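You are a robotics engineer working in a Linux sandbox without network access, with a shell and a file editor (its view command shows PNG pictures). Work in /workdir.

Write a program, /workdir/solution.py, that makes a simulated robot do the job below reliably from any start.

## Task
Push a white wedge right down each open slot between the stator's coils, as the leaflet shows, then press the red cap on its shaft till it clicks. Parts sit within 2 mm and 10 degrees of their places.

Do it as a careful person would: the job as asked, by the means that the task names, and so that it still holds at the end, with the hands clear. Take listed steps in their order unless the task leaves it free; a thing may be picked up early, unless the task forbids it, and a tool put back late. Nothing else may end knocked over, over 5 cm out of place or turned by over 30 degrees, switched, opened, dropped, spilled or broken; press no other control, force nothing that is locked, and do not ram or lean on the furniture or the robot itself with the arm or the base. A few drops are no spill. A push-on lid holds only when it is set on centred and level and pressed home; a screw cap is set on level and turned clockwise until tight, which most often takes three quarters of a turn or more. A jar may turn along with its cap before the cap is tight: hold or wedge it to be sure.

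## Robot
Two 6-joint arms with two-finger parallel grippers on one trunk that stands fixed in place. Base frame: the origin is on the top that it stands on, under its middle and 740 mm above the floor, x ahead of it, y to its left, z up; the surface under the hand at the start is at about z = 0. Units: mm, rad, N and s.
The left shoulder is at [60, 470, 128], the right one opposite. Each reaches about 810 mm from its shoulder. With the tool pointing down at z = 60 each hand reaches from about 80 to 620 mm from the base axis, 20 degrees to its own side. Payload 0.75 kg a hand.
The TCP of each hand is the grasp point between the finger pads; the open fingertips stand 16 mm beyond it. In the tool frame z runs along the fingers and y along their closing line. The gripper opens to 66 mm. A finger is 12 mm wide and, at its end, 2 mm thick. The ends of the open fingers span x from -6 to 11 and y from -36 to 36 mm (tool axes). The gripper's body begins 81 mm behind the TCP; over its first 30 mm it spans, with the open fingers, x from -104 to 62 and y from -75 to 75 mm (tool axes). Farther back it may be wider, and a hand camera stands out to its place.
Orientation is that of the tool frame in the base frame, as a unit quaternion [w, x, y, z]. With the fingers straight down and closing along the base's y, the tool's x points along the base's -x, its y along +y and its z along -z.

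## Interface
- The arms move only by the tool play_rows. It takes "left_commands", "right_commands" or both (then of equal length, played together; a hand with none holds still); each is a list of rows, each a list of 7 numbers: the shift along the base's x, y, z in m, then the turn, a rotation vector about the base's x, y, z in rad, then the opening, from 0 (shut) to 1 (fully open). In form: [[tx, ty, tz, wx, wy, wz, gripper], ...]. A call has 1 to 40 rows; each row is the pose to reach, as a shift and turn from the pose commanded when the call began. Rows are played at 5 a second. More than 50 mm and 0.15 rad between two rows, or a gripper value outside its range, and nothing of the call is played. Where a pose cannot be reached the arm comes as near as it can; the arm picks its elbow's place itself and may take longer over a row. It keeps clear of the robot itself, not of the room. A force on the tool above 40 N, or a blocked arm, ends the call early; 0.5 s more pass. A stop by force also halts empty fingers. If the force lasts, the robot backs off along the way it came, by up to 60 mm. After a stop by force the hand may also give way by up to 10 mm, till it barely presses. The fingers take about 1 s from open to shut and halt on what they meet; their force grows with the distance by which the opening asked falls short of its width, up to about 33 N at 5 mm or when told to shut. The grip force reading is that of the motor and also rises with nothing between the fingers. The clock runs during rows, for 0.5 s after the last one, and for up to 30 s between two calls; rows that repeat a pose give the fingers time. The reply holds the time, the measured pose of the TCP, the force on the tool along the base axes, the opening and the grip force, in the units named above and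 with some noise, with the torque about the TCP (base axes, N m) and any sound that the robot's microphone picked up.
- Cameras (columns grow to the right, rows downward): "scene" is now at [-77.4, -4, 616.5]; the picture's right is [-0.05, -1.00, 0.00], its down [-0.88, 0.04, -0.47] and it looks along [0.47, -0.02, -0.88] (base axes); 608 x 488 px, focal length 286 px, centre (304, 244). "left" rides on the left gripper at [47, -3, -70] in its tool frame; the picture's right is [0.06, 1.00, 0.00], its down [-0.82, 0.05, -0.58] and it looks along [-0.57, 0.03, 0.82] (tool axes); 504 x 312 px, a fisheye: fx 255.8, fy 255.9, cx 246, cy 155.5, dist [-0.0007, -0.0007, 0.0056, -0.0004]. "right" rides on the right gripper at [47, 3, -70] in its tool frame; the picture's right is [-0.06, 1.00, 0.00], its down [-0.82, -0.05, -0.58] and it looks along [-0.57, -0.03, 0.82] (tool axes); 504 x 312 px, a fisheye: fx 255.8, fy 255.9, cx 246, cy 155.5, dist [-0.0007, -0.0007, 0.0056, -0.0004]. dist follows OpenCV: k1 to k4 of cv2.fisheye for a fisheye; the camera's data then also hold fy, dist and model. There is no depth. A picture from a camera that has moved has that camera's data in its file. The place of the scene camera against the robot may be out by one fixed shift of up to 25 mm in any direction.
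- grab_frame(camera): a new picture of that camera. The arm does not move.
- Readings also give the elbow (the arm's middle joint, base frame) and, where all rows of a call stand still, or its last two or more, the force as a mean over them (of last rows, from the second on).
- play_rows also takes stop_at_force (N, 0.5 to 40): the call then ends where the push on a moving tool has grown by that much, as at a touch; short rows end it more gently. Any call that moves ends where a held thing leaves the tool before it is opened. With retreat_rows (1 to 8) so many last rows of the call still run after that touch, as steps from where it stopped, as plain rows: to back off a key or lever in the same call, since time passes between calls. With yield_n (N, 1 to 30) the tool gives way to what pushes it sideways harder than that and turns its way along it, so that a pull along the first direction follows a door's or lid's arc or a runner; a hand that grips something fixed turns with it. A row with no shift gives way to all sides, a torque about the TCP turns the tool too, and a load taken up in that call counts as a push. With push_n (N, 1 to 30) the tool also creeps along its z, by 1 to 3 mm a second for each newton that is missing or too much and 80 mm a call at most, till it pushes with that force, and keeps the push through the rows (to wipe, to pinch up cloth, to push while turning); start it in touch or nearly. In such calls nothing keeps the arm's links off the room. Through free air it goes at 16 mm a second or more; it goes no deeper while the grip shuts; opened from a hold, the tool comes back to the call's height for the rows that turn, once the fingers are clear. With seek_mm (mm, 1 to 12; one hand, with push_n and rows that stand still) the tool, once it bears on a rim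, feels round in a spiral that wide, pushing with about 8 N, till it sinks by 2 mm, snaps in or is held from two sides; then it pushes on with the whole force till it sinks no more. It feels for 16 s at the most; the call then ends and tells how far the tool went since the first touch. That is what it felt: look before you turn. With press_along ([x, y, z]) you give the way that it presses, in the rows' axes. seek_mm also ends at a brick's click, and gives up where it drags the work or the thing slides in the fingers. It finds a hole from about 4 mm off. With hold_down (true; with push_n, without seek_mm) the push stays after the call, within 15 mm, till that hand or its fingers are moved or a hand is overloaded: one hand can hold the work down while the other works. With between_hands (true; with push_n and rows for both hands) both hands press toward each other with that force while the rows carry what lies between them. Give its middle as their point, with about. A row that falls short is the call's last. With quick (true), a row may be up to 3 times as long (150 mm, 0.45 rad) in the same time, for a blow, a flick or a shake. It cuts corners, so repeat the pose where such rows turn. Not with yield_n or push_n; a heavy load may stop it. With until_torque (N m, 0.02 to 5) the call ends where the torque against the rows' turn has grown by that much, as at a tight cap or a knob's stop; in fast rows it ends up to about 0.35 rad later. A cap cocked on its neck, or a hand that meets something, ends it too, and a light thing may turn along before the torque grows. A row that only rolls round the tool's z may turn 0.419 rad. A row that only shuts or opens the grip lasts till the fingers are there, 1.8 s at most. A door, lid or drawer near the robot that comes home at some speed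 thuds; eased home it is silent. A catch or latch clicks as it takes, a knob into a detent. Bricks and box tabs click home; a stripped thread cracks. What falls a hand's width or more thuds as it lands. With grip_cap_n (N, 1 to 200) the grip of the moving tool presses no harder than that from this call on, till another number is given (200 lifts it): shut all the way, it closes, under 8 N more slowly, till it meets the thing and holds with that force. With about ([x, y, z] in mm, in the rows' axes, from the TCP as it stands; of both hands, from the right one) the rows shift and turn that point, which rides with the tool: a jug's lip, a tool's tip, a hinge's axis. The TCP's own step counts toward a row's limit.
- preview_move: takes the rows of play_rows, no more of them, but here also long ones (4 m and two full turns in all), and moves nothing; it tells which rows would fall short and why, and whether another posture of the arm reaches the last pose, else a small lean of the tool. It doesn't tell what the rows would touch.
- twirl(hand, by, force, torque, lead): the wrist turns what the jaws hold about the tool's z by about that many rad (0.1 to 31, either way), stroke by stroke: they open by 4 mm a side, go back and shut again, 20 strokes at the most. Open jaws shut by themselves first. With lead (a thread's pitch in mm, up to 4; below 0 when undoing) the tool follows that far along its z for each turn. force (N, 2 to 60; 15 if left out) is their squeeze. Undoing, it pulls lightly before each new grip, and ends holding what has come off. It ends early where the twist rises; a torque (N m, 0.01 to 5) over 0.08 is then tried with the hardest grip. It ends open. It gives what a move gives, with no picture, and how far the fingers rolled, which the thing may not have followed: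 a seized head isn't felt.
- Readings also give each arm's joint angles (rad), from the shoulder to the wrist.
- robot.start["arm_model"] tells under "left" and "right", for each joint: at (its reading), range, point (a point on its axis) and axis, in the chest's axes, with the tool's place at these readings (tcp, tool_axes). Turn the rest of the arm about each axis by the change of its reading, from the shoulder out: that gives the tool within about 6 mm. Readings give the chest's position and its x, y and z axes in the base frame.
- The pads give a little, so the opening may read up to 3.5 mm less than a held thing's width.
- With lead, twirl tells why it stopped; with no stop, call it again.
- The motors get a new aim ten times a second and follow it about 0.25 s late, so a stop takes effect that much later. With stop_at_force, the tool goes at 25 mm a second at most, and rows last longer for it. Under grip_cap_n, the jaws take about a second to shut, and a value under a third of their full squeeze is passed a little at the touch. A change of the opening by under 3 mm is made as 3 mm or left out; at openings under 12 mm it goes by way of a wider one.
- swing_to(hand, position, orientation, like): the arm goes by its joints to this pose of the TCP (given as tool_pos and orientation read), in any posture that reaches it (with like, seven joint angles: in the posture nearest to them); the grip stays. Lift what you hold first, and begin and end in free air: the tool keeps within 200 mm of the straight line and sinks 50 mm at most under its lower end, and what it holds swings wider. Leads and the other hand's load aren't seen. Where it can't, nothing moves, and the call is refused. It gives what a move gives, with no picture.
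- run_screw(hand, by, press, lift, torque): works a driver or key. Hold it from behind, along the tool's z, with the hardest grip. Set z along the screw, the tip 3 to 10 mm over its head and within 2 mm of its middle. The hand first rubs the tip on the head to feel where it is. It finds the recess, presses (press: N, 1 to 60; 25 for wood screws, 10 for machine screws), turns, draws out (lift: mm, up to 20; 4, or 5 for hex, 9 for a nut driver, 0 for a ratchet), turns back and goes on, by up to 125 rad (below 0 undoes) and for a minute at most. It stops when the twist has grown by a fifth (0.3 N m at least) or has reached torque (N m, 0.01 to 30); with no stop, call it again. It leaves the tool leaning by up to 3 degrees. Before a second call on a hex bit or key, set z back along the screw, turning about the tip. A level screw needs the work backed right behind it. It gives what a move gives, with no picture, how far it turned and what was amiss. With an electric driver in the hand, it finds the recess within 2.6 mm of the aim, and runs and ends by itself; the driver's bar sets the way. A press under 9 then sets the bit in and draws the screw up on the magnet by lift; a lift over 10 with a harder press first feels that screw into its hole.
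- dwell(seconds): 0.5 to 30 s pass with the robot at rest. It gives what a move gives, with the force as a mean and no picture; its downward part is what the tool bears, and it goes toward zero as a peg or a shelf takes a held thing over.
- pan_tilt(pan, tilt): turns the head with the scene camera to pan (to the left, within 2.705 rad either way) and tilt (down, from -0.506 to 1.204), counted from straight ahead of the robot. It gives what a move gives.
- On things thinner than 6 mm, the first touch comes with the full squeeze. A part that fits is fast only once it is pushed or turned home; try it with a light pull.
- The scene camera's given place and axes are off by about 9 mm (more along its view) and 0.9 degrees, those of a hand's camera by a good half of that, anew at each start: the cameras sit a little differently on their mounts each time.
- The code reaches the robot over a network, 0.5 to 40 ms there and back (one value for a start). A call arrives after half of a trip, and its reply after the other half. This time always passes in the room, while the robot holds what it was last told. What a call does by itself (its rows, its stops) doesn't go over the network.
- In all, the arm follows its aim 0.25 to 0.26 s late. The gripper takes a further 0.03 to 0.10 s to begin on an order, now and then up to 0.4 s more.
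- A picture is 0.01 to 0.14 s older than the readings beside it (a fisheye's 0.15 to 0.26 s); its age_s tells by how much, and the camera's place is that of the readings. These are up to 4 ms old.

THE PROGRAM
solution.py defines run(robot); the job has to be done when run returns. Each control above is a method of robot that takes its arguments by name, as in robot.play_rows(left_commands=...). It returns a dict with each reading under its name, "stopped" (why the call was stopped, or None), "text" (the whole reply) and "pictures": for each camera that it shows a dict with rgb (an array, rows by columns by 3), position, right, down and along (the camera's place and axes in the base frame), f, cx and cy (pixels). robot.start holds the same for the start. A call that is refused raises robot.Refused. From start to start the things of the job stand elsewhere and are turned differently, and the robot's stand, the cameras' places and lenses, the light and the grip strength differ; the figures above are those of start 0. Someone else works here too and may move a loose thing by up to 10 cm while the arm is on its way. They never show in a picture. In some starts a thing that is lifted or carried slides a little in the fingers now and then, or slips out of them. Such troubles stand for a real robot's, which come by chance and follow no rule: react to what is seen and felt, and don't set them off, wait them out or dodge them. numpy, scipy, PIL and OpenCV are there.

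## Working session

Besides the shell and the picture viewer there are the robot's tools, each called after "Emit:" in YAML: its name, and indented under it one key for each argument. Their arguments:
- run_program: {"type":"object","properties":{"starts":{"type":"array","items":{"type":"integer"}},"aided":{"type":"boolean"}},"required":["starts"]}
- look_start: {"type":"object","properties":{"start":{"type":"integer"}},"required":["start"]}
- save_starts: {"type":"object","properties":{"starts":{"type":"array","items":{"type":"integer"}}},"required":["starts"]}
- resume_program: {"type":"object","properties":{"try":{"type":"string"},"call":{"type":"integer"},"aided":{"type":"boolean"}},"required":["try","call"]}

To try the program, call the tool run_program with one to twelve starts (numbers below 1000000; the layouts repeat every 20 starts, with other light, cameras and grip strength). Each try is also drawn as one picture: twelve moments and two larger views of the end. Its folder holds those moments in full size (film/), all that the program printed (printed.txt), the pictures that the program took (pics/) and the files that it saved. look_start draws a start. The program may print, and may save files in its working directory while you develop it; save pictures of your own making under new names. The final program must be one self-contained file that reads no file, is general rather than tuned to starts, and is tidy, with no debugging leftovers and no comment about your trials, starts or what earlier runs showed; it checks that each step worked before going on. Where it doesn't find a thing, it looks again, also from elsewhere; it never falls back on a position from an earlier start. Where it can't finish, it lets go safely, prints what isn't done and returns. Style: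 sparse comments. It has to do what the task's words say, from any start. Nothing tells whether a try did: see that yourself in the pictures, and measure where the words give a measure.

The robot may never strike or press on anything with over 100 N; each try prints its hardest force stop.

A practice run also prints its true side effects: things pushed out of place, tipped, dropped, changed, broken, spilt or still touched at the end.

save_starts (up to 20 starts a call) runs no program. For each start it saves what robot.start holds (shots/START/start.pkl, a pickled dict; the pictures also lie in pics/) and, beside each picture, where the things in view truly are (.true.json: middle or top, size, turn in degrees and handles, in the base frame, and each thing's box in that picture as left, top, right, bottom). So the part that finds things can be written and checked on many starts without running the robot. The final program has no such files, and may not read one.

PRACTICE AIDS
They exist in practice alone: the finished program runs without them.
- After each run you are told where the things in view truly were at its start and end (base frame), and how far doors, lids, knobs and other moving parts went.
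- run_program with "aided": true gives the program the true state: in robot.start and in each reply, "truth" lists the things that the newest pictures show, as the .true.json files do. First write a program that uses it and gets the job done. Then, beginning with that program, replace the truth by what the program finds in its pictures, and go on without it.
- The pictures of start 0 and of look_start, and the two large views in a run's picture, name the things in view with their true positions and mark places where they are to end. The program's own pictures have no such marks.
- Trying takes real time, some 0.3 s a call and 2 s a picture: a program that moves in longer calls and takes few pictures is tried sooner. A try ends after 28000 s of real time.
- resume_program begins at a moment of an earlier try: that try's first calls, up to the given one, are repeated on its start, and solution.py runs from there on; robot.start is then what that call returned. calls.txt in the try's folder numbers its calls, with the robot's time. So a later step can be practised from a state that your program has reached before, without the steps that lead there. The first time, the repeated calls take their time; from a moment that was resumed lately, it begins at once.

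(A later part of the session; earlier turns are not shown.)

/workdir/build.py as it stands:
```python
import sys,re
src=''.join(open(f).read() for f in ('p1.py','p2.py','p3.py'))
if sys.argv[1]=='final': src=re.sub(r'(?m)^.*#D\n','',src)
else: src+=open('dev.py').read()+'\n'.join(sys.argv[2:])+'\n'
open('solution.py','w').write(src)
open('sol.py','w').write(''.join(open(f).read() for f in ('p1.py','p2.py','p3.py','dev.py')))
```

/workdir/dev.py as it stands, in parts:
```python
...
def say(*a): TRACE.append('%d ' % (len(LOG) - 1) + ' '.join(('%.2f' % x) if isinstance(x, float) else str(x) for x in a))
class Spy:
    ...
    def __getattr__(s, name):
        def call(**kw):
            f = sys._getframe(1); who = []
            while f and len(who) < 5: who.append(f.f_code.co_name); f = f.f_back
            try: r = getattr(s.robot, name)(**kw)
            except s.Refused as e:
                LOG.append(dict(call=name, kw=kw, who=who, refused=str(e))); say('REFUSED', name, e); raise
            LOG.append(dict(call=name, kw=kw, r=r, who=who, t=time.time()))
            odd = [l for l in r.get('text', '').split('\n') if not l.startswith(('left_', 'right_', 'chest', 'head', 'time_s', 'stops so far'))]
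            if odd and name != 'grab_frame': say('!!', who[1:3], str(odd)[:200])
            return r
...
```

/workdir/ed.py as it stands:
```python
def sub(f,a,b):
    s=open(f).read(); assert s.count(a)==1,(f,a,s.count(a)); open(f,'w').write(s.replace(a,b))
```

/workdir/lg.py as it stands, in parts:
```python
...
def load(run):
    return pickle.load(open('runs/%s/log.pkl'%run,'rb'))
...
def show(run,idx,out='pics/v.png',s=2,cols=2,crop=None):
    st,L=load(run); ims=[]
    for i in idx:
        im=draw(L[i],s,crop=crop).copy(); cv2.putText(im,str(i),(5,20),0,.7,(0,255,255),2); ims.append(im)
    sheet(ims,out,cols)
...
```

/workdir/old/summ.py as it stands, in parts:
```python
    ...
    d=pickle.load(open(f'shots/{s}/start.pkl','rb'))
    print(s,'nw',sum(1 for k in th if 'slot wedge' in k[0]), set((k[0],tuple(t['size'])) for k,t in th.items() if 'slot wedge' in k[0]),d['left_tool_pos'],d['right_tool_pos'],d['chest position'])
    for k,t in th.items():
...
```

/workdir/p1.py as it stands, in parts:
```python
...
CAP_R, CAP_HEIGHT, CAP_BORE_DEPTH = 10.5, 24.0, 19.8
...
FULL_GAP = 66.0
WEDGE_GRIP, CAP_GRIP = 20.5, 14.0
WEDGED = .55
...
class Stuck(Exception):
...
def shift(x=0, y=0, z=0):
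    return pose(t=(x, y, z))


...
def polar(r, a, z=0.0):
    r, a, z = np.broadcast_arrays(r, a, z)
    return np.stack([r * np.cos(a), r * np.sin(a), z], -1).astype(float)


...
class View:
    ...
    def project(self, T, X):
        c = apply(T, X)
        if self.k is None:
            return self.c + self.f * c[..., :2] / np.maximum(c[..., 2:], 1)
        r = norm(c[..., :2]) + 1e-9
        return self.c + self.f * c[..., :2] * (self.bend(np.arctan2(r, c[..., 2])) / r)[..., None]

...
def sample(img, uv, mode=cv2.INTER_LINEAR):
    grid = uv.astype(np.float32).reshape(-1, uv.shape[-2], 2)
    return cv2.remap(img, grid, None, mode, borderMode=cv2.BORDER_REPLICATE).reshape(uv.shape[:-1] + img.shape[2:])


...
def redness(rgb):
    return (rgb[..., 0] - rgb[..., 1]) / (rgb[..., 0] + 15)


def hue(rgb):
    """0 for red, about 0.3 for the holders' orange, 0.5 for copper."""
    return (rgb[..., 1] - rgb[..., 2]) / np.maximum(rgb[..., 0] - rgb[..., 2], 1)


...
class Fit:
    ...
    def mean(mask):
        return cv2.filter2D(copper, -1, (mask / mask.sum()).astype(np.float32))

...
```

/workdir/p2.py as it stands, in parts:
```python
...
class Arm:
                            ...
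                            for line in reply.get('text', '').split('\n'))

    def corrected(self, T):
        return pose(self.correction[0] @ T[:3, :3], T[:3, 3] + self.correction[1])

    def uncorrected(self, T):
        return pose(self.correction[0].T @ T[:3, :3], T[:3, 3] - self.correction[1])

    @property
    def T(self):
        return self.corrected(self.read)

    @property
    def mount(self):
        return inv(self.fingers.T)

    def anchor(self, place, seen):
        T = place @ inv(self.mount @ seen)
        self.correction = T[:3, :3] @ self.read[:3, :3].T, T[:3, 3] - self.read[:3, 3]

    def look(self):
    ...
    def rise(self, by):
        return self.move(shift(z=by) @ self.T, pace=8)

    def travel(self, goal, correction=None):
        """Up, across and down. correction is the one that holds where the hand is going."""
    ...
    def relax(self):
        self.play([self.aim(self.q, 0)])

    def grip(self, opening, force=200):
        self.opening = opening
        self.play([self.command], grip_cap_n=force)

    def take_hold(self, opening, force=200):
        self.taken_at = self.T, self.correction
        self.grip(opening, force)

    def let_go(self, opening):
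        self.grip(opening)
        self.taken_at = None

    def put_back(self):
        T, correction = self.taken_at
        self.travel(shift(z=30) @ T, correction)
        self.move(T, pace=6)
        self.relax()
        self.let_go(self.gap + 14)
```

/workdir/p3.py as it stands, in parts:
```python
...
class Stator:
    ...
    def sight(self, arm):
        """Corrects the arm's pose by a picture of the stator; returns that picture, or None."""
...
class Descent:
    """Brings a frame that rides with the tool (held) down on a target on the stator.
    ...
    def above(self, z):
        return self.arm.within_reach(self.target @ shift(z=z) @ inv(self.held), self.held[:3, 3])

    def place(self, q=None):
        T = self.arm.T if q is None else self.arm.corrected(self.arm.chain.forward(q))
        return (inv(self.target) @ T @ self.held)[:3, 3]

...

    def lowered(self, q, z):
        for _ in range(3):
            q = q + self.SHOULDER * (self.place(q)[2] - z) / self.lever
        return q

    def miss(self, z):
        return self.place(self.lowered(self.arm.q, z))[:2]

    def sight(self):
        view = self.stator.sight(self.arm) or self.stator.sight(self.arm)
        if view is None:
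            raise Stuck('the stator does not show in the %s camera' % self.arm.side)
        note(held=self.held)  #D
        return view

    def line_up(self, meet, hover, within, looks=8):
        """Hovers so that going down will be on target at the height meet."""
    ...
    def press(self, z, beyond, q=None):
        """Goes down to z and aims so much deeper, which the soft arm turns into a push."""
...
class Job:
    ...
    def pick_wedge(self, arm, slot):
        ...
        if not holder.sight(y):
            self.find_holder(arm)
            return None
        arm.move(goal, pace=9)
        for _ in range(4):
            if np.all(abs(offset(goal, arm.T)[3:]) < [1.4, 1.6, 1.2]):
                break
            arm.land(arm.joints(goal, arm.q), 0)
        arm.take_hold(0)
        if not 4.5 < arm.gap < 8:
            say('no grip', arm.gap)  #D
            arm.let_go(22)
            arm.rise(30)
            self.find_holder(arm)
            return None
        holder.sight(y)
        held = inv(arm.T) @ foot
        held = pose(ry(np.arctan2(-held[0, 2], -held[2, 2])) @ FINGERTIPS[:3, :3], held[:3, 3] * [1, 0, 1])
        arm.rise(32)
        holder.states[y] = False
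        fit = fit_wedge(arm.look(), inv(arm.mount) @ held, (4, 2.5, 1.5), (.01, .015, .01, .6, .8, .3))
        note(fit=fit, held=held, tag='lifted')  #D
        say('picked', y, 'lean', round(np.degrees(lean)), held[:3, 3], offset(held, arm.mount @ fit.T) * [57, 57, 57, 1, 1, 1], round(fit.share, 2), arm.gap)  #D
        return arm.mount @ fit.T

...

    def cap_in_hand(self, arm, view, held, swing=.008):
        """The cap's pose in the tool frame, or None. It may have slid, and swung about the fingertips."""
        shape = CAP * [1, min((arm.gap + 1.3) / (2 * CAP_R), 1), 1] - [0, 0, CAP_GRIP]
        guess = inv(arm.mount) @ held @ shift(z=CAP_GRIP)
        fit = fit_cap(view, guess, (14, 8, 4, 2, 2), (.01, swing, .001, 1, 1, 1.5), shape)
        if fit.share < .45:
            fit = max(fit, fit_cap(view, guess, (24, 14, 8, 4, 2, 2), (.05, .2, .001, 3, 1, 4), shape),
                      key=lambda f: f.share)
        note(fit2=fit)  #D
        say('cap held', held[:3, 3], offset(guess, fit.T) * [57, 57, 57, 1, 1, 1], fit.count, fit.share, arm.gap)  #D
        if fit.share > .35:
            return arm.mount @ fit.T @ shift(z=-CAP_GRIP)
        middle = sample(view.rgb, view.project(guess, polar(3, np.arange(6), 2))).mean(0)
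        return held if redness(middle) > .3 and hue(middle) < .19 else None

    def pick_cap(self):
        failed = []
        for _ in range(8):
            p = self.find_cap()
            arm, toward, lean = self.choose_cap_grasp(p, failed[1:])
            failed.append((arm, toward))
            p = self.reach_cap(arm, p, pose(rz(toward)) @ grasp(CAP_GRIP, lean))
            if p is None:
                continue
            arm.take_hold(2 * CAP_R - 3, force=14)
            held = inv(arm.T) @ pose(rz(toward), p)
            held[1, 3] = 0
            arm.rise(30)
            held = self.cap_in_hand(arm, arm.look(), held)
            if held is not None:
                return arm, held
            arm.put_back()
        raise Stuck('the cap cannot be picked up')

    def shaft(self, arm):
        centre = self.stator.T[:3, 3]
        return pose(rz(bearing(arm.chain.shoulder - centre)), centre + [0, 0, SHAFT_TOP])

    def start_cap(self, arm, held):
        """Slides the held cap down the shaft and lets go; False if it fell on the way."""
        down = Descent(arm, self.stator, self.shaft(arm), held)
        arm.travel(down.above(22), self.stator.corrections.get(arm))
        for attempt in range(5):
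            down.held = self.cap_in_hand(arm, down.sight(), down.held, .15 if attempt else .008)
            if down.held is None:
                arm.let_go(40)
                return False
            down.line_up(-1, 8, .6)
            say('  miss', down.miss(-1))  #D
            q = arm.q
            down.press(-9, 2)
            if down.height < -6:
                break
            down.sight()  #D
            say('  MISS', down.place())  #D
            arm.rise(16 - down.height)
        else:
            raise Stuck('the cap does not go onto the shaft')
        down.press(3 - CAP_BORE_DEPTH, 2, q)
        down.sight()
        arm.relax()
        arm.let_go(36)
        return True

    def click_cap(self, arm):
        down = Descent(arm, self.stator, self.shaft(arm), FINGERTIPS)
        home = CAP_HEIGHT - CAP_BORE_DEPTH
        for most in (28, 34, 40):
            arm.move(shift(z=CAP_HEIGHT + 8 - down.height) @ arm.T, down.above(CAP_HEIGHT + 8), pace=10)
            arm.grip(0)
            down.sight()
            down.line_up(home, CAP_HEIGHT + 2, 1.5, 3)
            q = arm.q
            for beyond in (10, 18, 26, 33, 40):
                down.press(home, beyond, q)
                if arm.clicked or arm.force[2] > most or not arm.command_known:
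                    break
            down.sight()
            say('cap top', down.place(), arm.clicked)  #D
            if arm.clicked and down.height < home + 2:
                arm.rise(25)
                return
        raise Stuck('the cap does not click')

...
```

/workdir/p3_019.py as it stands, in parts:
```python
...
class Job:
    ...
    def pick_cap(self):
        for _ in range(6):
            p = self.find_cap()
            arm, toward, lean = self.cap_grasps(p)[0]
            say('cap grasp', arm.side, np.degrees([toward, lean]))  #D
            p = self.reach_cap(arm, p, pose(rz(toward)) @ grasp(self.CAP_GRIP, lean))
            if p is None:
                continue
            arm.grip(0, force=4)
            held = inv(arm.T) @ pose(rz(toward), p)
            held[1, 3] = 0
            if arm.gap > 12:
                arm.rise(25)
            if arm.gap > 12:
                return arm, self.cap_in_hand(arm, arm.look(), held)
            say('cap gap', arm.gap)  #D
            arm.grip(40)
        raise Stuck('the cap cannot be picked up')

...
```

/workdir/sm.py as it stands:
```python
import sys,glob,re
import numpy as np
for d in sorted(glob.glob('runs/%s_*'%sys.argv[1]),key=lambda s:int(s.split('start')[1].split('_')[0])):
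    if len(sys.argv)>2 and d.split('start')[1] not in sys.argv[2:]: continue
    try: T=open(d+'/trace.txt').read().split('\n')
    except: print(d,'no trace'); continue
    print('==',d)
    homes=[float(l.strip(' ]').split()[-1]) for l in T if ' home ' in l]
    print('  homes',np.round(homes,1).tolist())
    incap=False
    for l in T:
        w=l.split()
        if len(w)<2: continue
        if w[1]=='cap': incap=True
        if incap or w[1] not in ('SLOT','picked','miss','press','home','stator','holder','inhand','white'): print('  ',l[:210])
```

```bash
cd /workdir && python3 sm.py 020 | cut -c1-190; python3 - <<'E'
from lg import *
st,L=load('020_start2')
for e in L[1:]:
    if e['call']=='preview_move': print(e['r'].keys(), e['r']['text']); break
E
```

```text
== runs/020_start1
  homes []
   2 !! ['move', 'travel'] ["right joints allow a turn about the tool's z of: [4.189, -1.745]"]
   4 !! ['move', 'travel'] ["left joints allow a turn about the tool's z of: [2.618, -3.316]"]
   6 !! ['move', 'travel'] ["left joints allow a turn about the tool's z of: [2.443, -3.491]"]
   8 !! ['move', 'travel'] ["left joints allow a turn about the tool's z of: [1.745, -4.189]"]
   9 !! ['move', 'travel'] ["right joints allow a turn about the tool's z of: [3.491, -2.618]"]
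   11 !! ['move', 'travel'] ["right joints allow a turn about the tool's z of: [3.84, -2.094]"]
   13 !! ['move', 'travel'] ["right joints allow a turn about the tool's z of: [4.189, -1.745]"]
   14 !! ['move', 'travel'] ["left joints allow a turn about the tool's z of: [3.142, -2.967]"]
   15 tops [1.3 0.9 1.6 0.  0.  0.  0.  0.1 0.2 0.  0.  0.1 0.  0.  1.5 1.7]
   16 !! ['move', 'travel'] ["left joints allow a turn about the tool's z of: [1.745, -4.189]"]
   19 !! ['move', 'travel'] ["left joints allow a turn about the tool's z of: [2.793, -3.316]"]
   20 cap [124.75  17.88  -0.72] 34 0.89
   21 !! ['choose_cap_grasp', 'pick_cap'] ['every row is in reach']
   21 cap grasp left [98.15 40.  ] 20 0 17.78
   22 !! ['move', 'travel'] ["left joints allow a turn about the tool's z of: [3.142, -2.967]"]
   23 cap [113.39  14.69  -4.83] 58 0.81
   23   off [-28.34  11.31 -35.12]
   24 !! ['move', 'reach_cap'] ["left joints allow a turn about the tool's z of: [3.665, -2.618]"]
   25 cap [117.58  15.59  -3.77] 73 0.72
   25   off [-0.55 -3.86  1.7 ]
   26 !! ['land', 'reach_cap'] ["left joints allow a turn about the tool's z of: [3.665, -2.618]"]
   27 cap [116.99  15.89  -4.18] 76 0.76
   27   off [-2.09  0.16 -0.03]
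   28 !! ['land', 'reach_cap'] ["left joints allow a turn about the tool's z of: [3.665, -2.618]"]
   29 cap [116.84  15.83  -5.16] 82 0.83
   29   off [-1.23 -0.36 -0.47]
   30 !! ['grip', 'take_hold'] ["left joints allow a turn about the tool's z of: [3.665, -2.618]"]
   31 !! ['move', 'rise'] ["left joints allow a turn about the tool's z of: [3.316, -2.793]"]
   32 cap held [13.81  0.   26.94] [ 0.01  0.14 -0.   -2.38 -0.04  0.21] 21 0.35 18.70
   33 !! ['move', 'travel'] ["left joints allow a turn about the tool's z of: [3.142, -2.967]"]
   34 cap held [13.81  0.   26.94] [ 0.02  0.28  0.   -0.88 -0.2   1.22] 29 0.49 18.70
   35 !! ['land', 'line_up'] ["left joints allow a turn about the tool's z of: [2.967, -2.967]"]
   36 !! ['land', 'line_up'] ["left joints allow a turn about the tool's z of: [2.967, -2.967]"]
   38 !! ['land', 'line_up'] ["left joints allow a turn about the tool's z of: [2.967, -2.967]"]
   39   miss [0.05 0.39]
   40 !! ['press', 'start_cap'] ["left joints allow a turn about the tool's z of: [2.967, -2.967]"]
   40   press -9 2 [ -0.39   0.33 -10.68] [-2.  5.  1.]
   41 !! ['press', 'start_cap'] ["left joints allow a turn about the tool's z of: [2.967, -2.967]"]
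   41   press -16.80 2 [  0.04   0.33 -18.09] [-2.  3.  2.]
   43 !! ['relax', 'start_cap'] ["left joints allow a turn about the tool's z of: [2.967, -2.967]"]
   44 !! ['grip', 'let_go'] ["left joints allow a turn about the tool's z of: [2.967, -2.967]"]
   45 !! ['move', 'click_cap'] ["left joints allow a turn about the tool's z of: [2.967, -2.967]"]
   46 !! ['grip', 'click_cap'] ["left joints allow a turn about the tool's z of: [2.967, -2.967]"]
   48 !! ['land', 'line_up'] ["left joints allow a turn about the tool's z of: [2.967, -2.967]"]
   50 !! ['press', 'click_cap'] ["left joints allow a turn about the tool's z of: [2.967, -2.967]"]
   50   press 4.20 10 [-0.49  0.47  5.87] [-6. 16.  6.]
   51 !! ['press', 'click_cap'] ["left joints allow a turn about the tool's z of: [2.967, -2.967]", 'heard: snap']
   51   press 4.20 18 [-0.22  0.46  4.88] [-2.  4. 19.]
   52 cap top [-0.5  -0.14  3.92] True
   53 !! ['move', 'rise'] ["left joints allow a turn about the tool's z of: [2.967, -2.967]"]
   54 !! ['move', 'travel'] ["left joints allow a turn about the tool's z of: [1.745, -4.189]"]
== runs/020_start2
  homes []
   2 !! ['move', 'travel'] ["right joints allow a turn about the tool's z of: [4.189, -1.745]"]
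   4 !! ['move', 'travel'] ["left joints allow a turn about the tool's z of: [2.443, -3.491]"]
   6 !! ['move', 'travel'] ["left joints allow a turn about the tool's z of: [2.443, -3.491]"]
   8 !! ['move', 'travel'] ["left joints allow a turn about the tool's z of: [1.92, -4.189]"]
   9 !! ['move', 'travel'] ["right joints allow a turn about the tool's z of: [3.491, -2.443]"]
   11 !! ['move', 'travel'] ["right joints allow a turn about the tool's z of: [4.014, -1.92]"]
   13 !! ['move', 'travel'] ["right joints allow a turn about the tool's z of: [4.189, -1.745]"]
   14 !! ['move', 'travel'] ["left joints allow a turn about the tool's z of: [2.967, -2.967]"]
   15 tops [1.5 1.5 1.3 0.2 0.  0.  0.  0.1 0.1 0.  0.1 0.  0.  0.  1.9 1.5]
   16 !! ['move', 'travel'] ["left joints allow a turn about the tool's z of: [1.92, -4.189]"]
   19 !! ['move', 'travel'] ["right joints allow a turn about the tool's z of: [3.491, -2.443]"]
   20 cap [245.36 -70.96   0.14] 35 0.92
   21 !! ['choose_cap_grasp', 'pick_cap'] ['every row is in reach']
   21 cap grasp right [-114.92   20.  ] 20 0 22.29
   22 !! ['move', 'travel'] ["right joints allow a turn about the tool's z of: [2.967, -2.967]"]
   23 cap [235.72 -69.82  -0.77] 58 0.95
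   23   off [-17.59  -8.84 -37.85]
   24 !! ['move', 'reach_cap'] ["right joints allow a turn about the tool's z of: [2.967, -3.142]"]
   25 cap [235.29 -69.28  -1.64] 84 0.79
   25   off [-0.57 -1.18 -1.65]
   26 !! ['grip', 'take_hold'] ["right joints allow a turn about the tool's z of: [2.967, -3.142]", 'stopped in row 1 (right hand): the held thing left the tool; the commanded pose is now th
   27 !! ['move', 'rise'] ["right joints allow a turn about the tool's z of: [2.967, -3.142]", 'stopped in row 3 (right hand): the held thing left the tool; the commanded pose is now the mea
   28 cap held [ 8.23  0.   28.84] [-0.13  0.01 -0.   -0.12 -1.57 -0.26] 2 0.03 17.50
   29 !! ['move', 'travel'] ["right joints allow a turn about the tool's z of: [2.967, -2.967]"]
   31 !! ['move', 'travel'] ["right joints allow a turn about the tool's z of: [2.967, -3.142]"]
   32 !! ['move', 'put_back'] ["right joints allow a turn about the tool's z of: [2.967, -3.142]"]
   33 !! ['relax', 'put_back'] ["right joints allow a turn about the tool's z of: [2.967, -3.142]"]
   34 !! ['grip', 'let_go'] ["right joints allow a turn about the tool's z of: [2.967, -3.142]"]
   35 !! ['move', 'travel'] ["right joints allow a turn about the tool's z of: [4.189, -1.745]"]
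   38 !! ['move', 'travel'] ["right joints allow a turn about the tool's z of: [1.92, -4.014]"]
   39 cap [262.34 -65.7   12.53] 16 0.40
   42 !! ['move', 'travel'] ["right joints allow a turn about the tool's z of: [5.411, -0.524]"]
   43 cap [236.63 -74.04  -0.  ] 0 0.00
   46 !! ['move', 'travel'] ["right joints allow a turn about the tool's z of: [5.236, -0.873]"]
   47 cap [222.11 -72.    -0.  ] 0 0.00
   50 !! ['move', 'travel'] ["right joints allow a turn about the tool's z of: [5.411, -0.524]"]
   51 cap [231.71 -72.92  -0.  ] 0 0.00
   52 !! ['move', 'travel'] ["right joints allow a turn about the tool's z of: [4.189, -1.745]"]
== runs/020_start8
  homes []
   2 !! ['move', 'travel'] ["right joints allow a turn about the tool's z of: [4.189, -1.745]"]
   4 !! ['move', 'travel'] ["left joints allow a turn about the tool's z of: [2.443, -3.491]"]
   6 !! ['move', 'travel'] ["left joints allow a turn about the tool's z of: [2.443, -3.491]"]
   8 !! ['move', 'travel'] ["left joints allow a turn about the tool's z of: [1.745, -4.189]"]
   9 !! ['move', 'travel'] ["right joints allow a turn about the tool's z of: [3.491, -2.443]"]
   10 tops [1.4 1.6 1.9 0.1 0.  0.  0.2 0.2 0.2 0.  0.1 0.  0.  0.1 1.9 1.6]
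   11 !! ['move', 'travel'] ["right joints allow a turn about the tool's z of: [4.189, -1.745]"]
   14 !! ['move', 'travel'] ["left joints allow a turn about the tool's z of: [1.92, -4.014]"]
   15 cap [94.33 -9.6  -3.44] 27 0.71
   16 !! ['move', 'travel'] ["left joints allow a turn about the tool's z of: [1.745, -4.189]"]
   17 !! ['choose_cap_grasp', 'pick_cap'] ['every row is in reach']
   17 cap grasp right [-49.26  40.  ] 20 0 18.15
   18 !! ['move', 'travel'] ["right joints allow a turn about the tool's z of: [4.712, -1.396]"]
   19 cap [95.28 -3.05 -0.46] 46 0.75
   19   off [-22.67   3.8  -33.66]
   20 !! ['move', 'reach_cap'] ["right joints allow a turn about the tool's z of: [4.712, -1.222]"]
   21 cap [95.83 -3.3   0.7 ] 67 0.66
   21   off [ 0.04 -1.12  1.68]
   22 !! ['grip', 'take_hold'] ["right joints allow a turn about the tool's z of: [4.712, -1.222]"]
   23 !! ['move', 'rise'] ["right joints allow a turn about the tool's z of: [4.712, -1.396]"]
   24 cap held [12.37  0.   24.65] [ 0.38  0.59 -0.   -1.1  -0.03  0.05] 37 0.64 18.30
   25 !! ['move', 'travel'] ["right joints allow a turn about the tool's z of: [3.142, -2.967]"]
   26 cap held [11.39 -0.06 25.41] [ 0.23  0.39 -0.   -0.26 -0.08 -0.19] 32 0.56 18.30
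   27 !! ['land', 'line_up'] ["right joints allow a turn about the tool's z of: [3.142, -2.967]"]
   28 !! ['land', 'line_up'] ["right joints allow a turn about the tool's z of: [3.142, -2.967]"]
   30 !! ['land', 'line_up'] ["right joints allow a turn about the tool's z of: [3.142, -2.967]"]
   31   miss [-0.36 -0.54]
   32 !! ['press', 'start_cap'] ["right joints allow a turn about the tool's z of: [3.142, -2.967]"]
   32   press -9 2 [ -0.88  -0.27 -11.15] [-5. -8. -1.]
   33 !! ['press', 'start_cap'] ["right joints allow a turn about the tool's z of: [3.142, -2.967]"]
   33   press -16.80 2 [ -0.44  -0.4  -18.85] [-2. -5.  2.]
   35 !! ['relax', 'start_cap'] ["right joints allow a turn about the tool's z of: [3.142, -2.967]"]
   36 !! ['grip', 'let_go'] ["right joints allow a turn about the tool's z of: [3.142, -2.967]"]
   37 !! ['move', 'click_cap'] ["right joints allow a turn about the tool's z of: [2.967, -2.967]"]
   38 !! ['grip', 'click_cap'] ["right joints allow a turn about the tool's z of: [2.967, -2.967]"]
   40 !! ['press', 'click_cap'] ["right joints allow a turn about the tool's z of: [2.967, -2.967]"]
   40   press 4.20 10 [-0.95  0.85  6.29] [-3. -6. 11.]
   41 !! ['press', 'click_cap'] ["right joints allow a turn about the tool's z of: [2.967, -2.967]"]
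   41   press 4.20 18 [-0.92  1.05  6.19] [ 5.  8. 26.]
   42 !! ['press', 'click_cap'] ["right joints allow a turn about the tool's z of: [2.967, -2.967]", 'heard: snap']
   42   press 4.20 26 [-0.59  1.12  5.59] [ 6. 10. 33.]
   43 cap top [-1.32  0.93  5.87] True
   44 !! ['move', 'rise'] ["right joints allow a turn about the tool's z of: [2.967, -2.967]"]
   45 !! ['move', 'travel'] ["right joints allow a turn about the tool's z of: [4.189, -1.745]"]
== runs/020_start15
  homes []
   2 !! ['move', 'travel'] ["left joints allow a turn about the tool's z of: [1.745, -4.189]"]
   4 !! ['move', 'travel'] ["right joints allow a turn about the tool's z of: [3.142, -2.793]"]
   6 !! ['move', 'travel'] ["right joints allow a turn about the tool's z of: [3.142, -2.793]"]
   8 !! ['move', 'travel'] ["right joints allow a turn about the tool's z of: [4.189, -1.745]"]
   9 !! ['move', 'travel'] ["left joints allow a turn about the tool's z of: [2.793, -3.142]"]
   10 tops [0.1 0.  0.  0.  0.  0.  1.9 1.5 1.8 1.8 1.6 0.1 0.  0.  0.  0.1]
   11 !! ['move', 'travel'] ["left joints allow a turn about the tool's z of: [1.745, -4.189]"]
   14 !! ['move', 'travel'] ["left joints allow a turn about the tool's z of: [2.443, -3.491]"]
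   15 cap [171.45  76.65  -0.92] 28 0.78
   16 !! ['choose_cap_grasp', 'pick_cap'] ['every row is in reach']
   16 cap grasp left [75.82 30.  ] 20 0 12.46
   17 !! ['move', 'travel'] ["left joints allow a turn about the tool's z of: [1.92, -4.189]"]
   18 cap [177.59  79.45   2.85] 40 0.69
   18   off [-23.9   -4.59 -31.05]
   19 !! ['move', 'reach_cap'] ["left joints allow a turn about the tool's z of: [1.745, -4.363]"]
   20 cap [177.76  79.95   2.23] 86 0.84
   20   off [-2.07  1.01 -0.61]
   21 !! ['land', 'reach_cap'] ["left joints allow a turn about the tool's z of: [1.745, -4.363]"]
   22 cap [178.07  80.91   1.23] 70 0.69
   22   off [-2.66 -0.13 -0.72]
   23 !! ['land', 'reach_cap'] ["left joints allow a turn about the tool's z of: [1.571, -4.363]"]
   24 cap [178.48  80.13   0.86] 77 0.75
   24   off [ 0.28  0.95 -0.88]
   25 !! ['grip', 'take_hold'] ["left joints allow a turn about the tool's z of: [1.571, -4.363]"]
   26 !! ['move', 'rise'] ["left joints allow a turn about the tool's z of: [1.571, -4.363]", 'stopped in row 1 (left hand): the held thing left the tool; the commanded pose is now the measu
   27 cap held [ 9.49  0.   29.22] [ 0.62  0.32 -0.   -0.53  0.08  1.19] 35 0.59 18.30
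   28 !! ['move', 'travel'] ["left joints allow a turn about the tool's z of: [2.094, -3.84]"]
   30 !! ['move', 'travel'] ["left joints allow a turn about the tool's z of: [2.967, -2.967]"]
   31 cap held [ 8.36 -0.22 28.49] [ 0.14  0.15 -0.   -0.09 -0.07 -0.15] 40 0.68 18.30
   32 !! ['land', 'line_up'] ["left joints allow a turn about the tool's z of: [3.142, -2.967]"]
   33 !! ['land', 'line_up'] ["left joints allow a turn about the tool's z of: [3.142, -2.967]"]
   34 !! ['land', 'line_up'] ["left joints allow a turn about the tool's z of: [3.142, -2.967]"]
   36 !! ['land', 'line_up'] ["left joints allow a turn about the tool's z of: [3.142, -2.967]"]
   37   miss [0.09 0.05]
   38 !! ['press', 'start_cap'] ["left joints allow a turn about the tool's z of: [3.142, -2.967]"]
   38   press -9 2 [-1.11 -0.12 -2.45] [-3. 11.  1.]
   39   MISS [-0.95 -1.2  -2.21]
   40 !! ['move', 'rise'] ["left joints allow a turn about the tool's z of: [3.142, -2.967]"]
   41 cap held [ 8.33 -0.19 28.68] [-0.14 -2.78  0.    0.26  0.16  1.7 ] 48 0.83 20.40
   42 !! ['land', 'line_up'] ["left joints allow a turn about the tool's z of: [3.142, -2.967]"]
   44 !! ['land', 'line_up'] ["left joints allow a turn about the tool's z of: [3.142, -2.967]"]
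   45   miss [-0.44 -0.12]
   46 !! ['press', 'start_cap'] ["left joints allow a turn about the tool's z of: [3.142, -2.967]"]
   46   press -9 2 [ -0.14   0.03 -12.79] [-0.  8. -0.]
   47 !! ['press', 'start_cap'] ["left joints allow a turn about the tool's z of: [3.142, -2.967]"]
   47   press -16.80 2 [  0.01   0.47 -18.76] [-2. 10.  1.]
   49 !! ['relax', 'start_cap'] ["left joints allow a turn about the tool's z of: [3.142, -2.967]"]
   50 !! ['grip', 'let_go'] ["left joints allow a turn about the tool's z of: [3.142, -2.967]"]
   51 !! ['move', 'click_cap'] ["left joints allow a turn about the tool's z of: [2.967, -2.967]"]
   52 !! ['grip', 'click_cap'] ["left joints allow a turn about the tool's z of: [2.967, -2.967]"]
   54 !! ['press', 'click_cap'] ["left joints allow a turn about the tool's z of: [2.967, -2.967]"]
   54   press 4.20 10 [-1.93 -1.35  4.52] [-1. 16.  7.]
   55 !! ['press', 'click_cap'] ["left joints allow a turn about the tool's z of: [2.967, -2.967]", 'heard: snap']
   55   press 4.20 18 [-1.59 -1.4   4.13] [-0. -4. 23.]
   56 cap top [-1.61 -0.78  4.2 ] True
   57 !! ['move', 'rise'] ["left joints allow a turn about the tool's z of: [2.967, -2.967]"]
   58 !! ['move', 'travel'] ["left joints allow a turn about the tool's z of: [1.745, -4.189]"]
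== runs/020_start18
  homes []
   2 !! ['move', 'travel'] ["right joints allow a turn about the tool's z of: [4.189, -1.745]"]
   4 !! ['move', 'travel'] ["left joints allow a turn about the tool's z of: [2.618, -3.316]"]
   6 !! ['move', 'travel'] ["left joints allow a turn about the tool's z of: [2.618, -3.316]"]
   8 !! ['move', 'travel'] ["left joints allow a turn about the tool's z of: [1.745, -4.189]"]
   9 !! ['move', 'travel'] ["right joints allow a turn about the tool's z of: [3.491, -2.618]"]
   11 !! ['move', 'travel'] ["right joints allow a turn about the tool's z of: [4.014, -1.92]"]
   13 !! ['move', 'travel'] ["right joints allow a turn about the tool's z of: [4.189, -1.745]"]
   14 !! ['move', 'travel'] ["left joints allow a turn about the tool's z of: [3.142, -2.793]"]
   15 tops [1.3 1.6 1.1 0.1 0.  0.  0.  0.1 0.1 0.1 0.1 0.  0.  0.  1.6 1.6]
   16 !! ['move', 'travel'] ["left joints allow a turn about the tool's z of: [1.745, -4.189]"]
   19 !! ['move', 'travel'] ["right joints allow a turn about the tool's z of: [3.316, -2.618]"]
   20 cap [ 151.76 -141.63   -0.84] 30 0.83
   21 !! ['choose_cap_grasp', 'pick_cap'] ['every row is in reach']
   21 cap grasp right [-45.63   0.  ] 20 0 24.49
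   22 !! ['move', 'travel'] ["right joints allow a turn about the tool's z of: [4.189, -1.745]"]
   23 cap [ 156.87 -140.93    0.08] 38 0.88
   23   off [ -3.94   5.43 -39.68]
   24 !! ['move', 'reach_cap'] ["right joints allow a turn about the tool's z of: [4.189, -1.745]"]
   25 cap [ 158.6  -140.13    0.82] 71 0.81
   25   off [-0.61  1.32  0.57]
   26 !! ['grip', 'take_hold'] ["right joints allow a turn about the tool's z of: [4.189, -1.745]"]
   27 !! ['move', 'rise'] ["right joints allow a turn about the tool's z of: [4.189, -1.745]", 'stopped in row 3 (right hand): the held thing left the tool; the commanded pose is now the mea
   28 cap held [ 3.54  0.   27.03] [-0.36 -0.17 -0.    0.16 -0.13  0.38] 29 0.57 18.20
   29 !! ['move', 'travel'] ["right joints allow a turn about the tool's z of: [4.189, -1.92]"]
   31 !! ['move', 'travel'] ["right joints allow a turn about the tool's z of: [2.967, -2.967]"]
   32 cap held [ 3.74  0.22 26.64] [-0.31 -0.1  -0.   -0.15  0.14 -0.36] 34 0.67 18.20
   33 !! ['land', 'line_up'] ["right joints allow a turn about the tool's z of: [2.967, -2.967]"]
   34 !! ['land', 'line_up'] ["right joints allow a turn about the tool's z of: [2.967, -2.967]"]
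   35   miss [ 0.44 -0.03]
   36 !! ['press', 'start_cap'] ["right joints allow a turn about the tool's z of: [2.967, -2.967]"]
   36   press -9 2 [  0.34  -0.07 -11.15] [ -4. -10.  -1.]
   37 !! ['press', 'start_cap'] ["right joints allow a turn about the tool's z of: [2.967, -2.967]"]
   37   press -16.80 2 [  0.94  -0.16 -14.9 ] [-0.  1.  9.]
   39 !! ['relax', 'start_cap'] ["right joints allow a turn about the tool's z of: [2.967, -2.967]"]
   40 !! ['grip', 'let_go'] ["right joints allow a turn about the tool's z of: [2.967, -2.967]"]
   41 !! ['move', 'click_cap'] ["right joints allow a turn about the tool's z of: [2.967, -2.967]"]
   42 !! ['grip', 'click_cap'] ["right joints allow a turn about the tool's z of: [2.967, -2.967]"]
   44 !! ['press', 'click_cap'] ["right joints allow a turn about the tool's z of: [2.967, -2.967]"]
   44   press 4.20 10 [-2.56 -1.08  4.74] [ 4.  7. 16.]
   45 !! ['press', 'click_cap'] ["right joints allow a turn about the tool's z of: [2.967, -2.967]"]
   45   press 4.20 18 [-2.61 -1.26  4.34] [ -8. -16.  12.]
   46 !! ['press', 'click_cap'] ["right joints allow a turn about the tool's z of: [2.967, -2.967]", 'heard: snap']
   46   press 4.20 26 [-2.03 -0.89  3.96] [ 5. 10. 32.]
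   47 cap top [-1.81 -1.18  4.  ] True
   48 !! ['move', 'rise'] ["right joints allow a turn about the tool's z of: [2.967, -2.967]"]
   49 !! ['move', 'travel'] ["right joints allow a turn about the tool's z of: [4.189, -1.745]"]
== runs/020_start19
  homes []
   2 !! ['move', 'travel'] ["left joints allow a turn about the tool's z of: [1.745, -4.189]"]
   4 !! ['move', 'travel'] ["right joints allow a turn about the tool's z of: [3.491, -2.443]"]
   6 !! ['move', 'travel'] ["right joints allow a turn about the tool's z of: [3.665, -2.443]"]
   8 !! ['move', 'travel'] ["right joints allow a turn about the tool's z of: [4.189, -1.745]"]
   9 !! ['move', 'travel'] ["left joints allow a turn about the tool's z of: [2.443, -3.665]"]
   11 !! ['move', 'travel'] ["left joints allow a turn about the tool's z of: [2.967, -2.967]"]
   13 !! ['move', 'travel'] ["left joints allow a turn about the tool's z of: [1.745, -4.189]"]
   14 !! ['move', 'travel'] ["right joints allow a turn about the tool's z of: [4.014, -1.92]"]
   15 tops [1.5 1.4 1.  0.1 0.  0.  0.  0.1 0.1 0.  0.1 0.  0.  0.  1.4 1.4]
   16 !! ['move', 'travel'] ["right joints allow a turn about the tool's z of: [4.189, -1.745]"]
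   19 !! ['move', 'travel'] ["right joints allow a turn about the tool's z of: [2.967, -3.142]"]
   20 cap [ 300.47 -102.08   -0.3 ] 33 0.87
   21 !! ['choose_cap_grasp', 'pick_cap'] ['every row is in reach']
   21 cap grasp right [-123.17   20.  ] 20 0 17.30
   22 !! ['move', 'travel'] ["right joints allow a turn about the tool's z of: [2.793, -3.142]"]
   23 cap [271.38 -51.18   2.08] 41 0.84
   24 !! ['move', 'travel'] ["right joints allow a turn about the tool's z of: [4.189, -1.745]"]
   27 !! ['move', 'travel'] ["right joints allow a turn about the tool's z of: [2.618, -3.316]"]
   28 cap [264.89 -14.45  -0.47] 33 0.82
   29 !! ['choose_cap_grasp', 'pick_cap'] ['every row is in reach']
   29 cap grasp right [-159.22   30.  ] 20 0 18.41
   30 !! ['move', 'travel'] ["right joints allow a turn about the tool's z of: [1.571, -4.363]"]
   31 cap [254.91  -7.11   5.81] 55 0.79
   31   off [-24.38  -9.06 -27.63]
   32 !! ['move', 'reach_cap'] ["right joints allow a turn about the tool's z of: [1.571, -4.538]"]
   33 cap [254.77  -7.37   4.98] 70 0.71
   33   off [-1.67  0.95 -0.71]
   34 !! ['land', 'reach_cap'] ["right joints allow a turn about the tool's z of: [1.571, -4.538]"]
   35 cap [255.12  -7.48   4.39] 65 0.69
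   35   off [-0.99  2.35 -1.78]
   36 !! ['grip', 'take_hold'] ["right joints allow a turn about the tool's z of: [1.571, -4.538]", 'stopped in row 1 (right hand): the held thing left the tool; the commanded pose is now th
   37 !! ['move', 'rise'] ["right joints allow a turn about the tool's z of: [1.571, -4.363]"]
   38 cap held [10.87  0.   28.24] [-0.18  0.37 -0.    0.27 -0.03  1.13] 43 0.73 18.90
   39 !! ['move', 'travel'] ["right joints allow a turn about the tool's z of: [1.745, -4.189]"]
   41 !! ['move', 'travel'] ["right joints allow a turn about the tool's z of: [2.967, -3.142]"]
   42 cap held [10.46  0.08 27.17] [-0.23  0.27  0.   -0.66  0.11 -0.43] 35 0.60 18.90
   43 !! ['land', 'line_up'] ["right joints allow a turn about the tool's z of: [2.967, -2.967]"]
   44 !! ['land', 'line_up'] ["right joints allow a turn about the tool's z of: [2.967, -2.967]"]
   46 !! ['land', 'line_up'] ["right joints allow a turn about the tool's z of: [2.967, -2.967]"]
   47   miss [-0.3 -0. ]
   48 !! ['press', 'start_cap'] ["right joints allow a turn about the tool's z of: [2.967, -2.967]"]
   48   press -9 2 [-1.13 -0.09 -0.17] [ -8. -12.   6.]
   49   MISS [-1.49  1.06 -0.77]
   50 !! ['move', 'rise'] ["right joints allow a turn about the tool's z of: [2.967, -2.967]"]
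   51 cap held [10.05  0.02 27.9 ] [ 0.17 -1.53 -0.    0.43  0.04  1.52] 45 0.78 20.00
   52 !! ['land', 'line_up'] ["right joints allow a turn about the tool's z of: [2.967, -2.967]"]
   53   miss [-0.42  0.2 ]
   54 !! ['press', 'start_cap'] ["right joints allow a turn about the tool's z of: [2.967, -2.967]"]
   54   press -9 2 [-0.55  0.39 -5.22] [ -6. -12.   3.]
   55   MISS [-0.06  2.11 -3.03]
   56 !! ['move', 'rise'] ["right joints allow a turn about the tool's z of: [2.967, -2.967]"]
   57 cap held [10.   -0.08 26.17] [-0.02 -0.   -0.    0.38  0.05  5.68] 29 0.58 19.70
   58 !! ['land', 'line_up'] ["right joints allow a turn about the tool's z of: [2.967, -2.967]"]
   59   miss [-0.51  0.17]
   60 !! ['press', 'start_cap'] ["right joints allow a turn about the tool's z of: [2.967, -2.967]"]
   60   press -9 2 [-0.79 -0.54 -7.78] [ -7. -11.  -1.]
   61 !! ['press', 'start_cap'] ["right joints allow a turn about the tool's z of: [2.967, -2.967]"]
   61   press -16.80 2 [ -1.6   -0.58 -11.4 ] [-4. -8.  5.]
   63 !! ['relax', 'start_cap'] ["right joints allow a turn about the tool's z of: [2.967, -2.967]"]
   64 !! ['grip', 'let_go'] ["right joints allow a turn about the tool's z of: [2.967, -2.967]"]
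   65 !! ['move', 'click_cap'] ["right joints allow a turn about the tool's z of: [2.967, -2.967]"]
   66 !! ['grip', 'click_cap'] ["right joints allow a turn about the tool's z of: [2.967, -2.967]"]
   68 !! ['land', 'line_up'] ["right joints allow a turn about the tool's z of: [2.967, -2.967]"]
   69 !! ['land', 'line_up'] ["right joints allow a turn about the tool's z of: [2.967, -2.967]"]
   71 !! ['press', 'click_cap'] ["right joints allow a turn about the tool's z of: [2.967, -2.967]"]
   71   press 4.20 10 [-0.42 -0.95  6.59] [-2. -5. 11.]
   72 !! ['press', 'click_cap'] ["right joints allow a turn about the tool's z of: [2.967, -2.967]"]
   72   press 4.20 18 [-0.24 -0.96  6.2 ] [-4. -5. 16.]
   73 !! ['press', 'click_cap'] ["right joints allow a turn about the tool's z of: [2.967, -2.967]", 'heard: snap']
   73   press 4.20 26 [-0.46 -0.78  5.6 ] [-0. -1. 22.]
   74 cap top [-0.43  0.15  4.19] True
   75 !! ['move', 'rise'] ["right joints allow a turn about the tool's z of: [2.967, -2.967]"]
   76 !! ['move', 'travel'] ["right joints allow a turn about the tool's z of: [4.189, -1.745]"]
dict_keys(['stopped', 'text', 'every row is in reach', 'truth', 'pictures']) every row is in reach
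```

```bash
cd /workdir && python3 - <<'E'
from ed import sub
sub('dev.py',"('left_', 'right_', 'chest',","('left_', 'right_', 'left joints', 'right joints', 'every row', 'chest',")
from lg import *
for run,a,b in (('020_start2',25,30),('020_start19',35,39),('020_start18',25,30)):
    st,L=load(run)
    for i in range(a,b):
        e=L[i]; r=e['r']; tr=r.get('truth'); tr=tr.get('things') if isinstance(tr,dict) else tr
        print(i,e['who'][1],r.get('time_s'),[(t['centre'],t['tilt']) for t in tr if 'cap' in t['name']],r.get('right_finger_gap'),r.get('right_finger_force'),r.get('right_tool_pos'))
show('020_start2',[25,28,39],s=1,cols=3)
E
grep -c "left the tool" runs/01[4-9]*/trace.txt | grep -v ":0"
```

```text
25 sight_cap None [([231.0, -74.0, 12.0], 0)] None None None
26 grip 46.1 [([231.0, -74.0, 12.0], 0)] 19.0 2.7 [234.5, -79.6, 25.5]
27 move 47.8 [([253.0, -72.0, 10.0], 90)] 17.5 0.1 [235.6, -75.7, 43.0]
28 pick_cap None [([253.0, -71.0, 10.0], 90)] None None None
29 move 50.2 [([253.0, -69.0, 10.0], 89)] 17.5 0.1 [236.5, -73.5, 206.4]
35 sight_cap None [([257.0, -19.0, 12.0], 0)] None None None
36 grip 59.6 [([257.0, -17.0, 12.0], 2)] 18.9 2.5 [243.0, -3.1, 36.0]
37 move 62.0 [([257.0, -12.0, 52.0], 1)] 18.9 3.0 [244.5, 0.7, 76.2]
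38 pick_cap None [([257.0, -12.0, 52.0], 1)] None None None
25 sight_cap None [([158.0, -130.0, 12.0], 0)] None None None
26 grip 45.3 [([156.0, -132.0, 12.0], 0)] 18.2 4.8 [151.8, -131.6, 30.3]
27 move 47.1 [([157.0, -132.0, 19.0], 0)] 18.2 4.3 [152.1, -131.9, 37.8]
28 pick_cap None [([157.0, -132.0, 19.0], 0)] None None None
29 move 49.6 [([163.0, -130.0, 190.0], 2)] 18.2 4.1 [152.5, -130.2, 208.3]
runs/018_start12/trace.txt:1
runs/018_start13/trace.txt:1
```

View /workdir/pics/v.png

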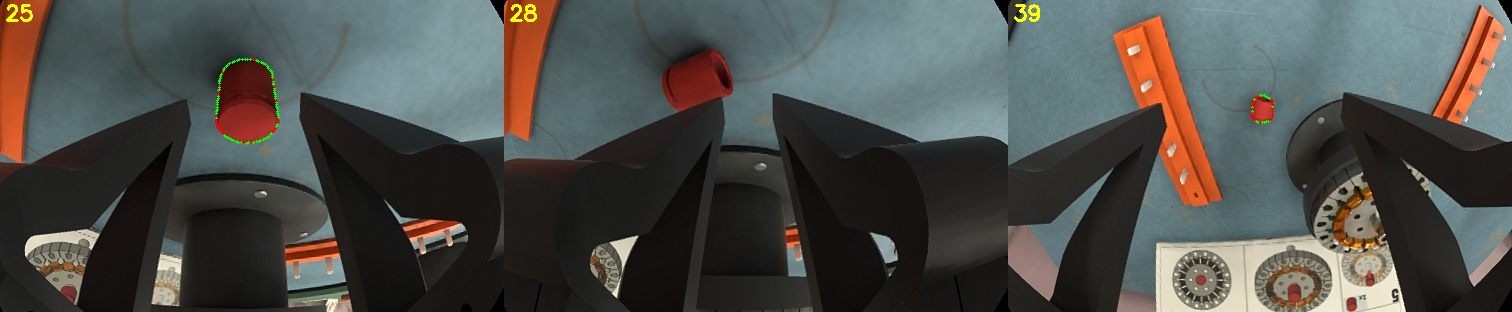

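```bash
cd /workdir && cat > e21.py <<'E'
from ed import sub
sub('p3.py','''"""The cap's pose in the tool frame, or None. It may have slid, and swung about the fingertips."""''','''"""The cap's pose in the tool frame: it may have slid, and swung about the fingertips."""''')
sub('p3.py','''        if fit.share > .35:
            return arm.mount @ fit.T @ shift(z=-CAP_GRIP)
        middle = sample(view.rgb, view.project(guess, polar(3, np.arange(6), 2))).mean(0)
        return held if redness(middle) > .3 and hue(middle) < .19 else None
''','''        return arm.mount @ fit.T @ shift(z=-CAP_GRIP) if fit.share > .35 else held
''')
sub('p3.py','''            arm.take_hold(2 * CAP_R - 3, force=14)
''','''            arm.take_hold(force=3)
''')
sub('p3.py','''            arm.rise(30)
            held = self.cap_in_hand(arm, arm.look(), held)
            if held is not None:
                return arm, held
            arm.put_back()
''','''            if arm.gap > 12:
                arm.rise(25)
            if arm.gap > 12:
                return arm, held
            say('cap gap', arm.gap)  #D
            arm.let_go(40)
''')
sub('p3.py','arm.take_hold(0)','arm.take_hold()')
sub('p2.py','''    def take_hold(self, opening, force=200):
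        self.taken_at = self.T, self.correction
        self.grip(opening, force)''','''    def take_hold(self, force=200):
        self.taken_at = self.T, self.correction
        self.grip(0, force)''')
s=open('p3.py').read()
a=s.index("        down = Descent(arm, self.stator, self.shaft(arm), held)"); b=s.index("    def click_cap")
s=s[:a]+'''        down = Descent(arm, self.stator, self.shaft(arm) @ shift(x=.6), held)
        arm.travel(down.above(22), self.stator.corrections.get(arm))
        for _ in range(5):
            if arm.gap < 12:
                arm.let_go(40)
                return False
            down.held = self.cap_in_hand(arm, down.sight(), down.held, swing=.008)
            down.line_up(-1, 7, .5)
            say('  miss', down.miss(-1))  #D
            q = arm.q
            down.press(-6, 0)
            down.held = self.cap_in_hand(arm, down.sight(), down.held, swing=.1)
            say('  in', down.place(), np.degrees(down.tilt))  #D
            if down.height < -3.5 and down.tilt < .17:
                break
            say('  MISS', down.place())  #D
            arm.rise(16 - down.height)
        else:
            raise Stuck('the cap does not go onto the shaft')
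        down.press(4 - CAP_BORE_DEPTH, 0, q)
        down.sight()
        arm.relax()
        arm.let_go(36)
        return True

'''+s[b:]
s=s.replace("view, held, swing=.008):","view, held, swing):")
s=s.replace('''    def lowered(self, q, z):''','''    @property
    def tilt(self):
        return np.arccos(min((self.arm.T @ self.held)[2, 2], 1))

    def lowered(self, q, z):''')
open('p3.py','w').write(s)
sub('p1.py','20.5, 14.0','20.5, 13.0')
E
python3 e21.py && python3 build.py dev LIMIT=0 && python3 -c "import sol"; cat > capsum.py <<'E'
import sys,glob
from lg import *
for d in sorted(glob.glob('runs/%s_*'%sys.argv[1]),key=lambda s:int(s.split('start')[1])):
    if len(sys.argv)>2 and d.split('start')[1] not in sys.argv[2:]: continue
    st,L=load(d[5:]); print('==',d)
    for l in open(d+'/trace.txt').read().split('\n'):
        w=l.split()
        if len(w)<3: continue
        if w[1] in ('!!','in','MISS','REFUSED') or w[2] in ('grasp','gap','top'):
            r=L[int(w[0])].get('r',{}); tr=r.get('truth') or []; tr=tr.get('things') if isinstance(tr,dict) else tr
            print('  ',l[:150], [([int(x) for x in t['centre']],t['tilt']) for t in tr if 'cap' in t['name']] if w[1]=='in' else '')
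E
```

```text
(no output)
```

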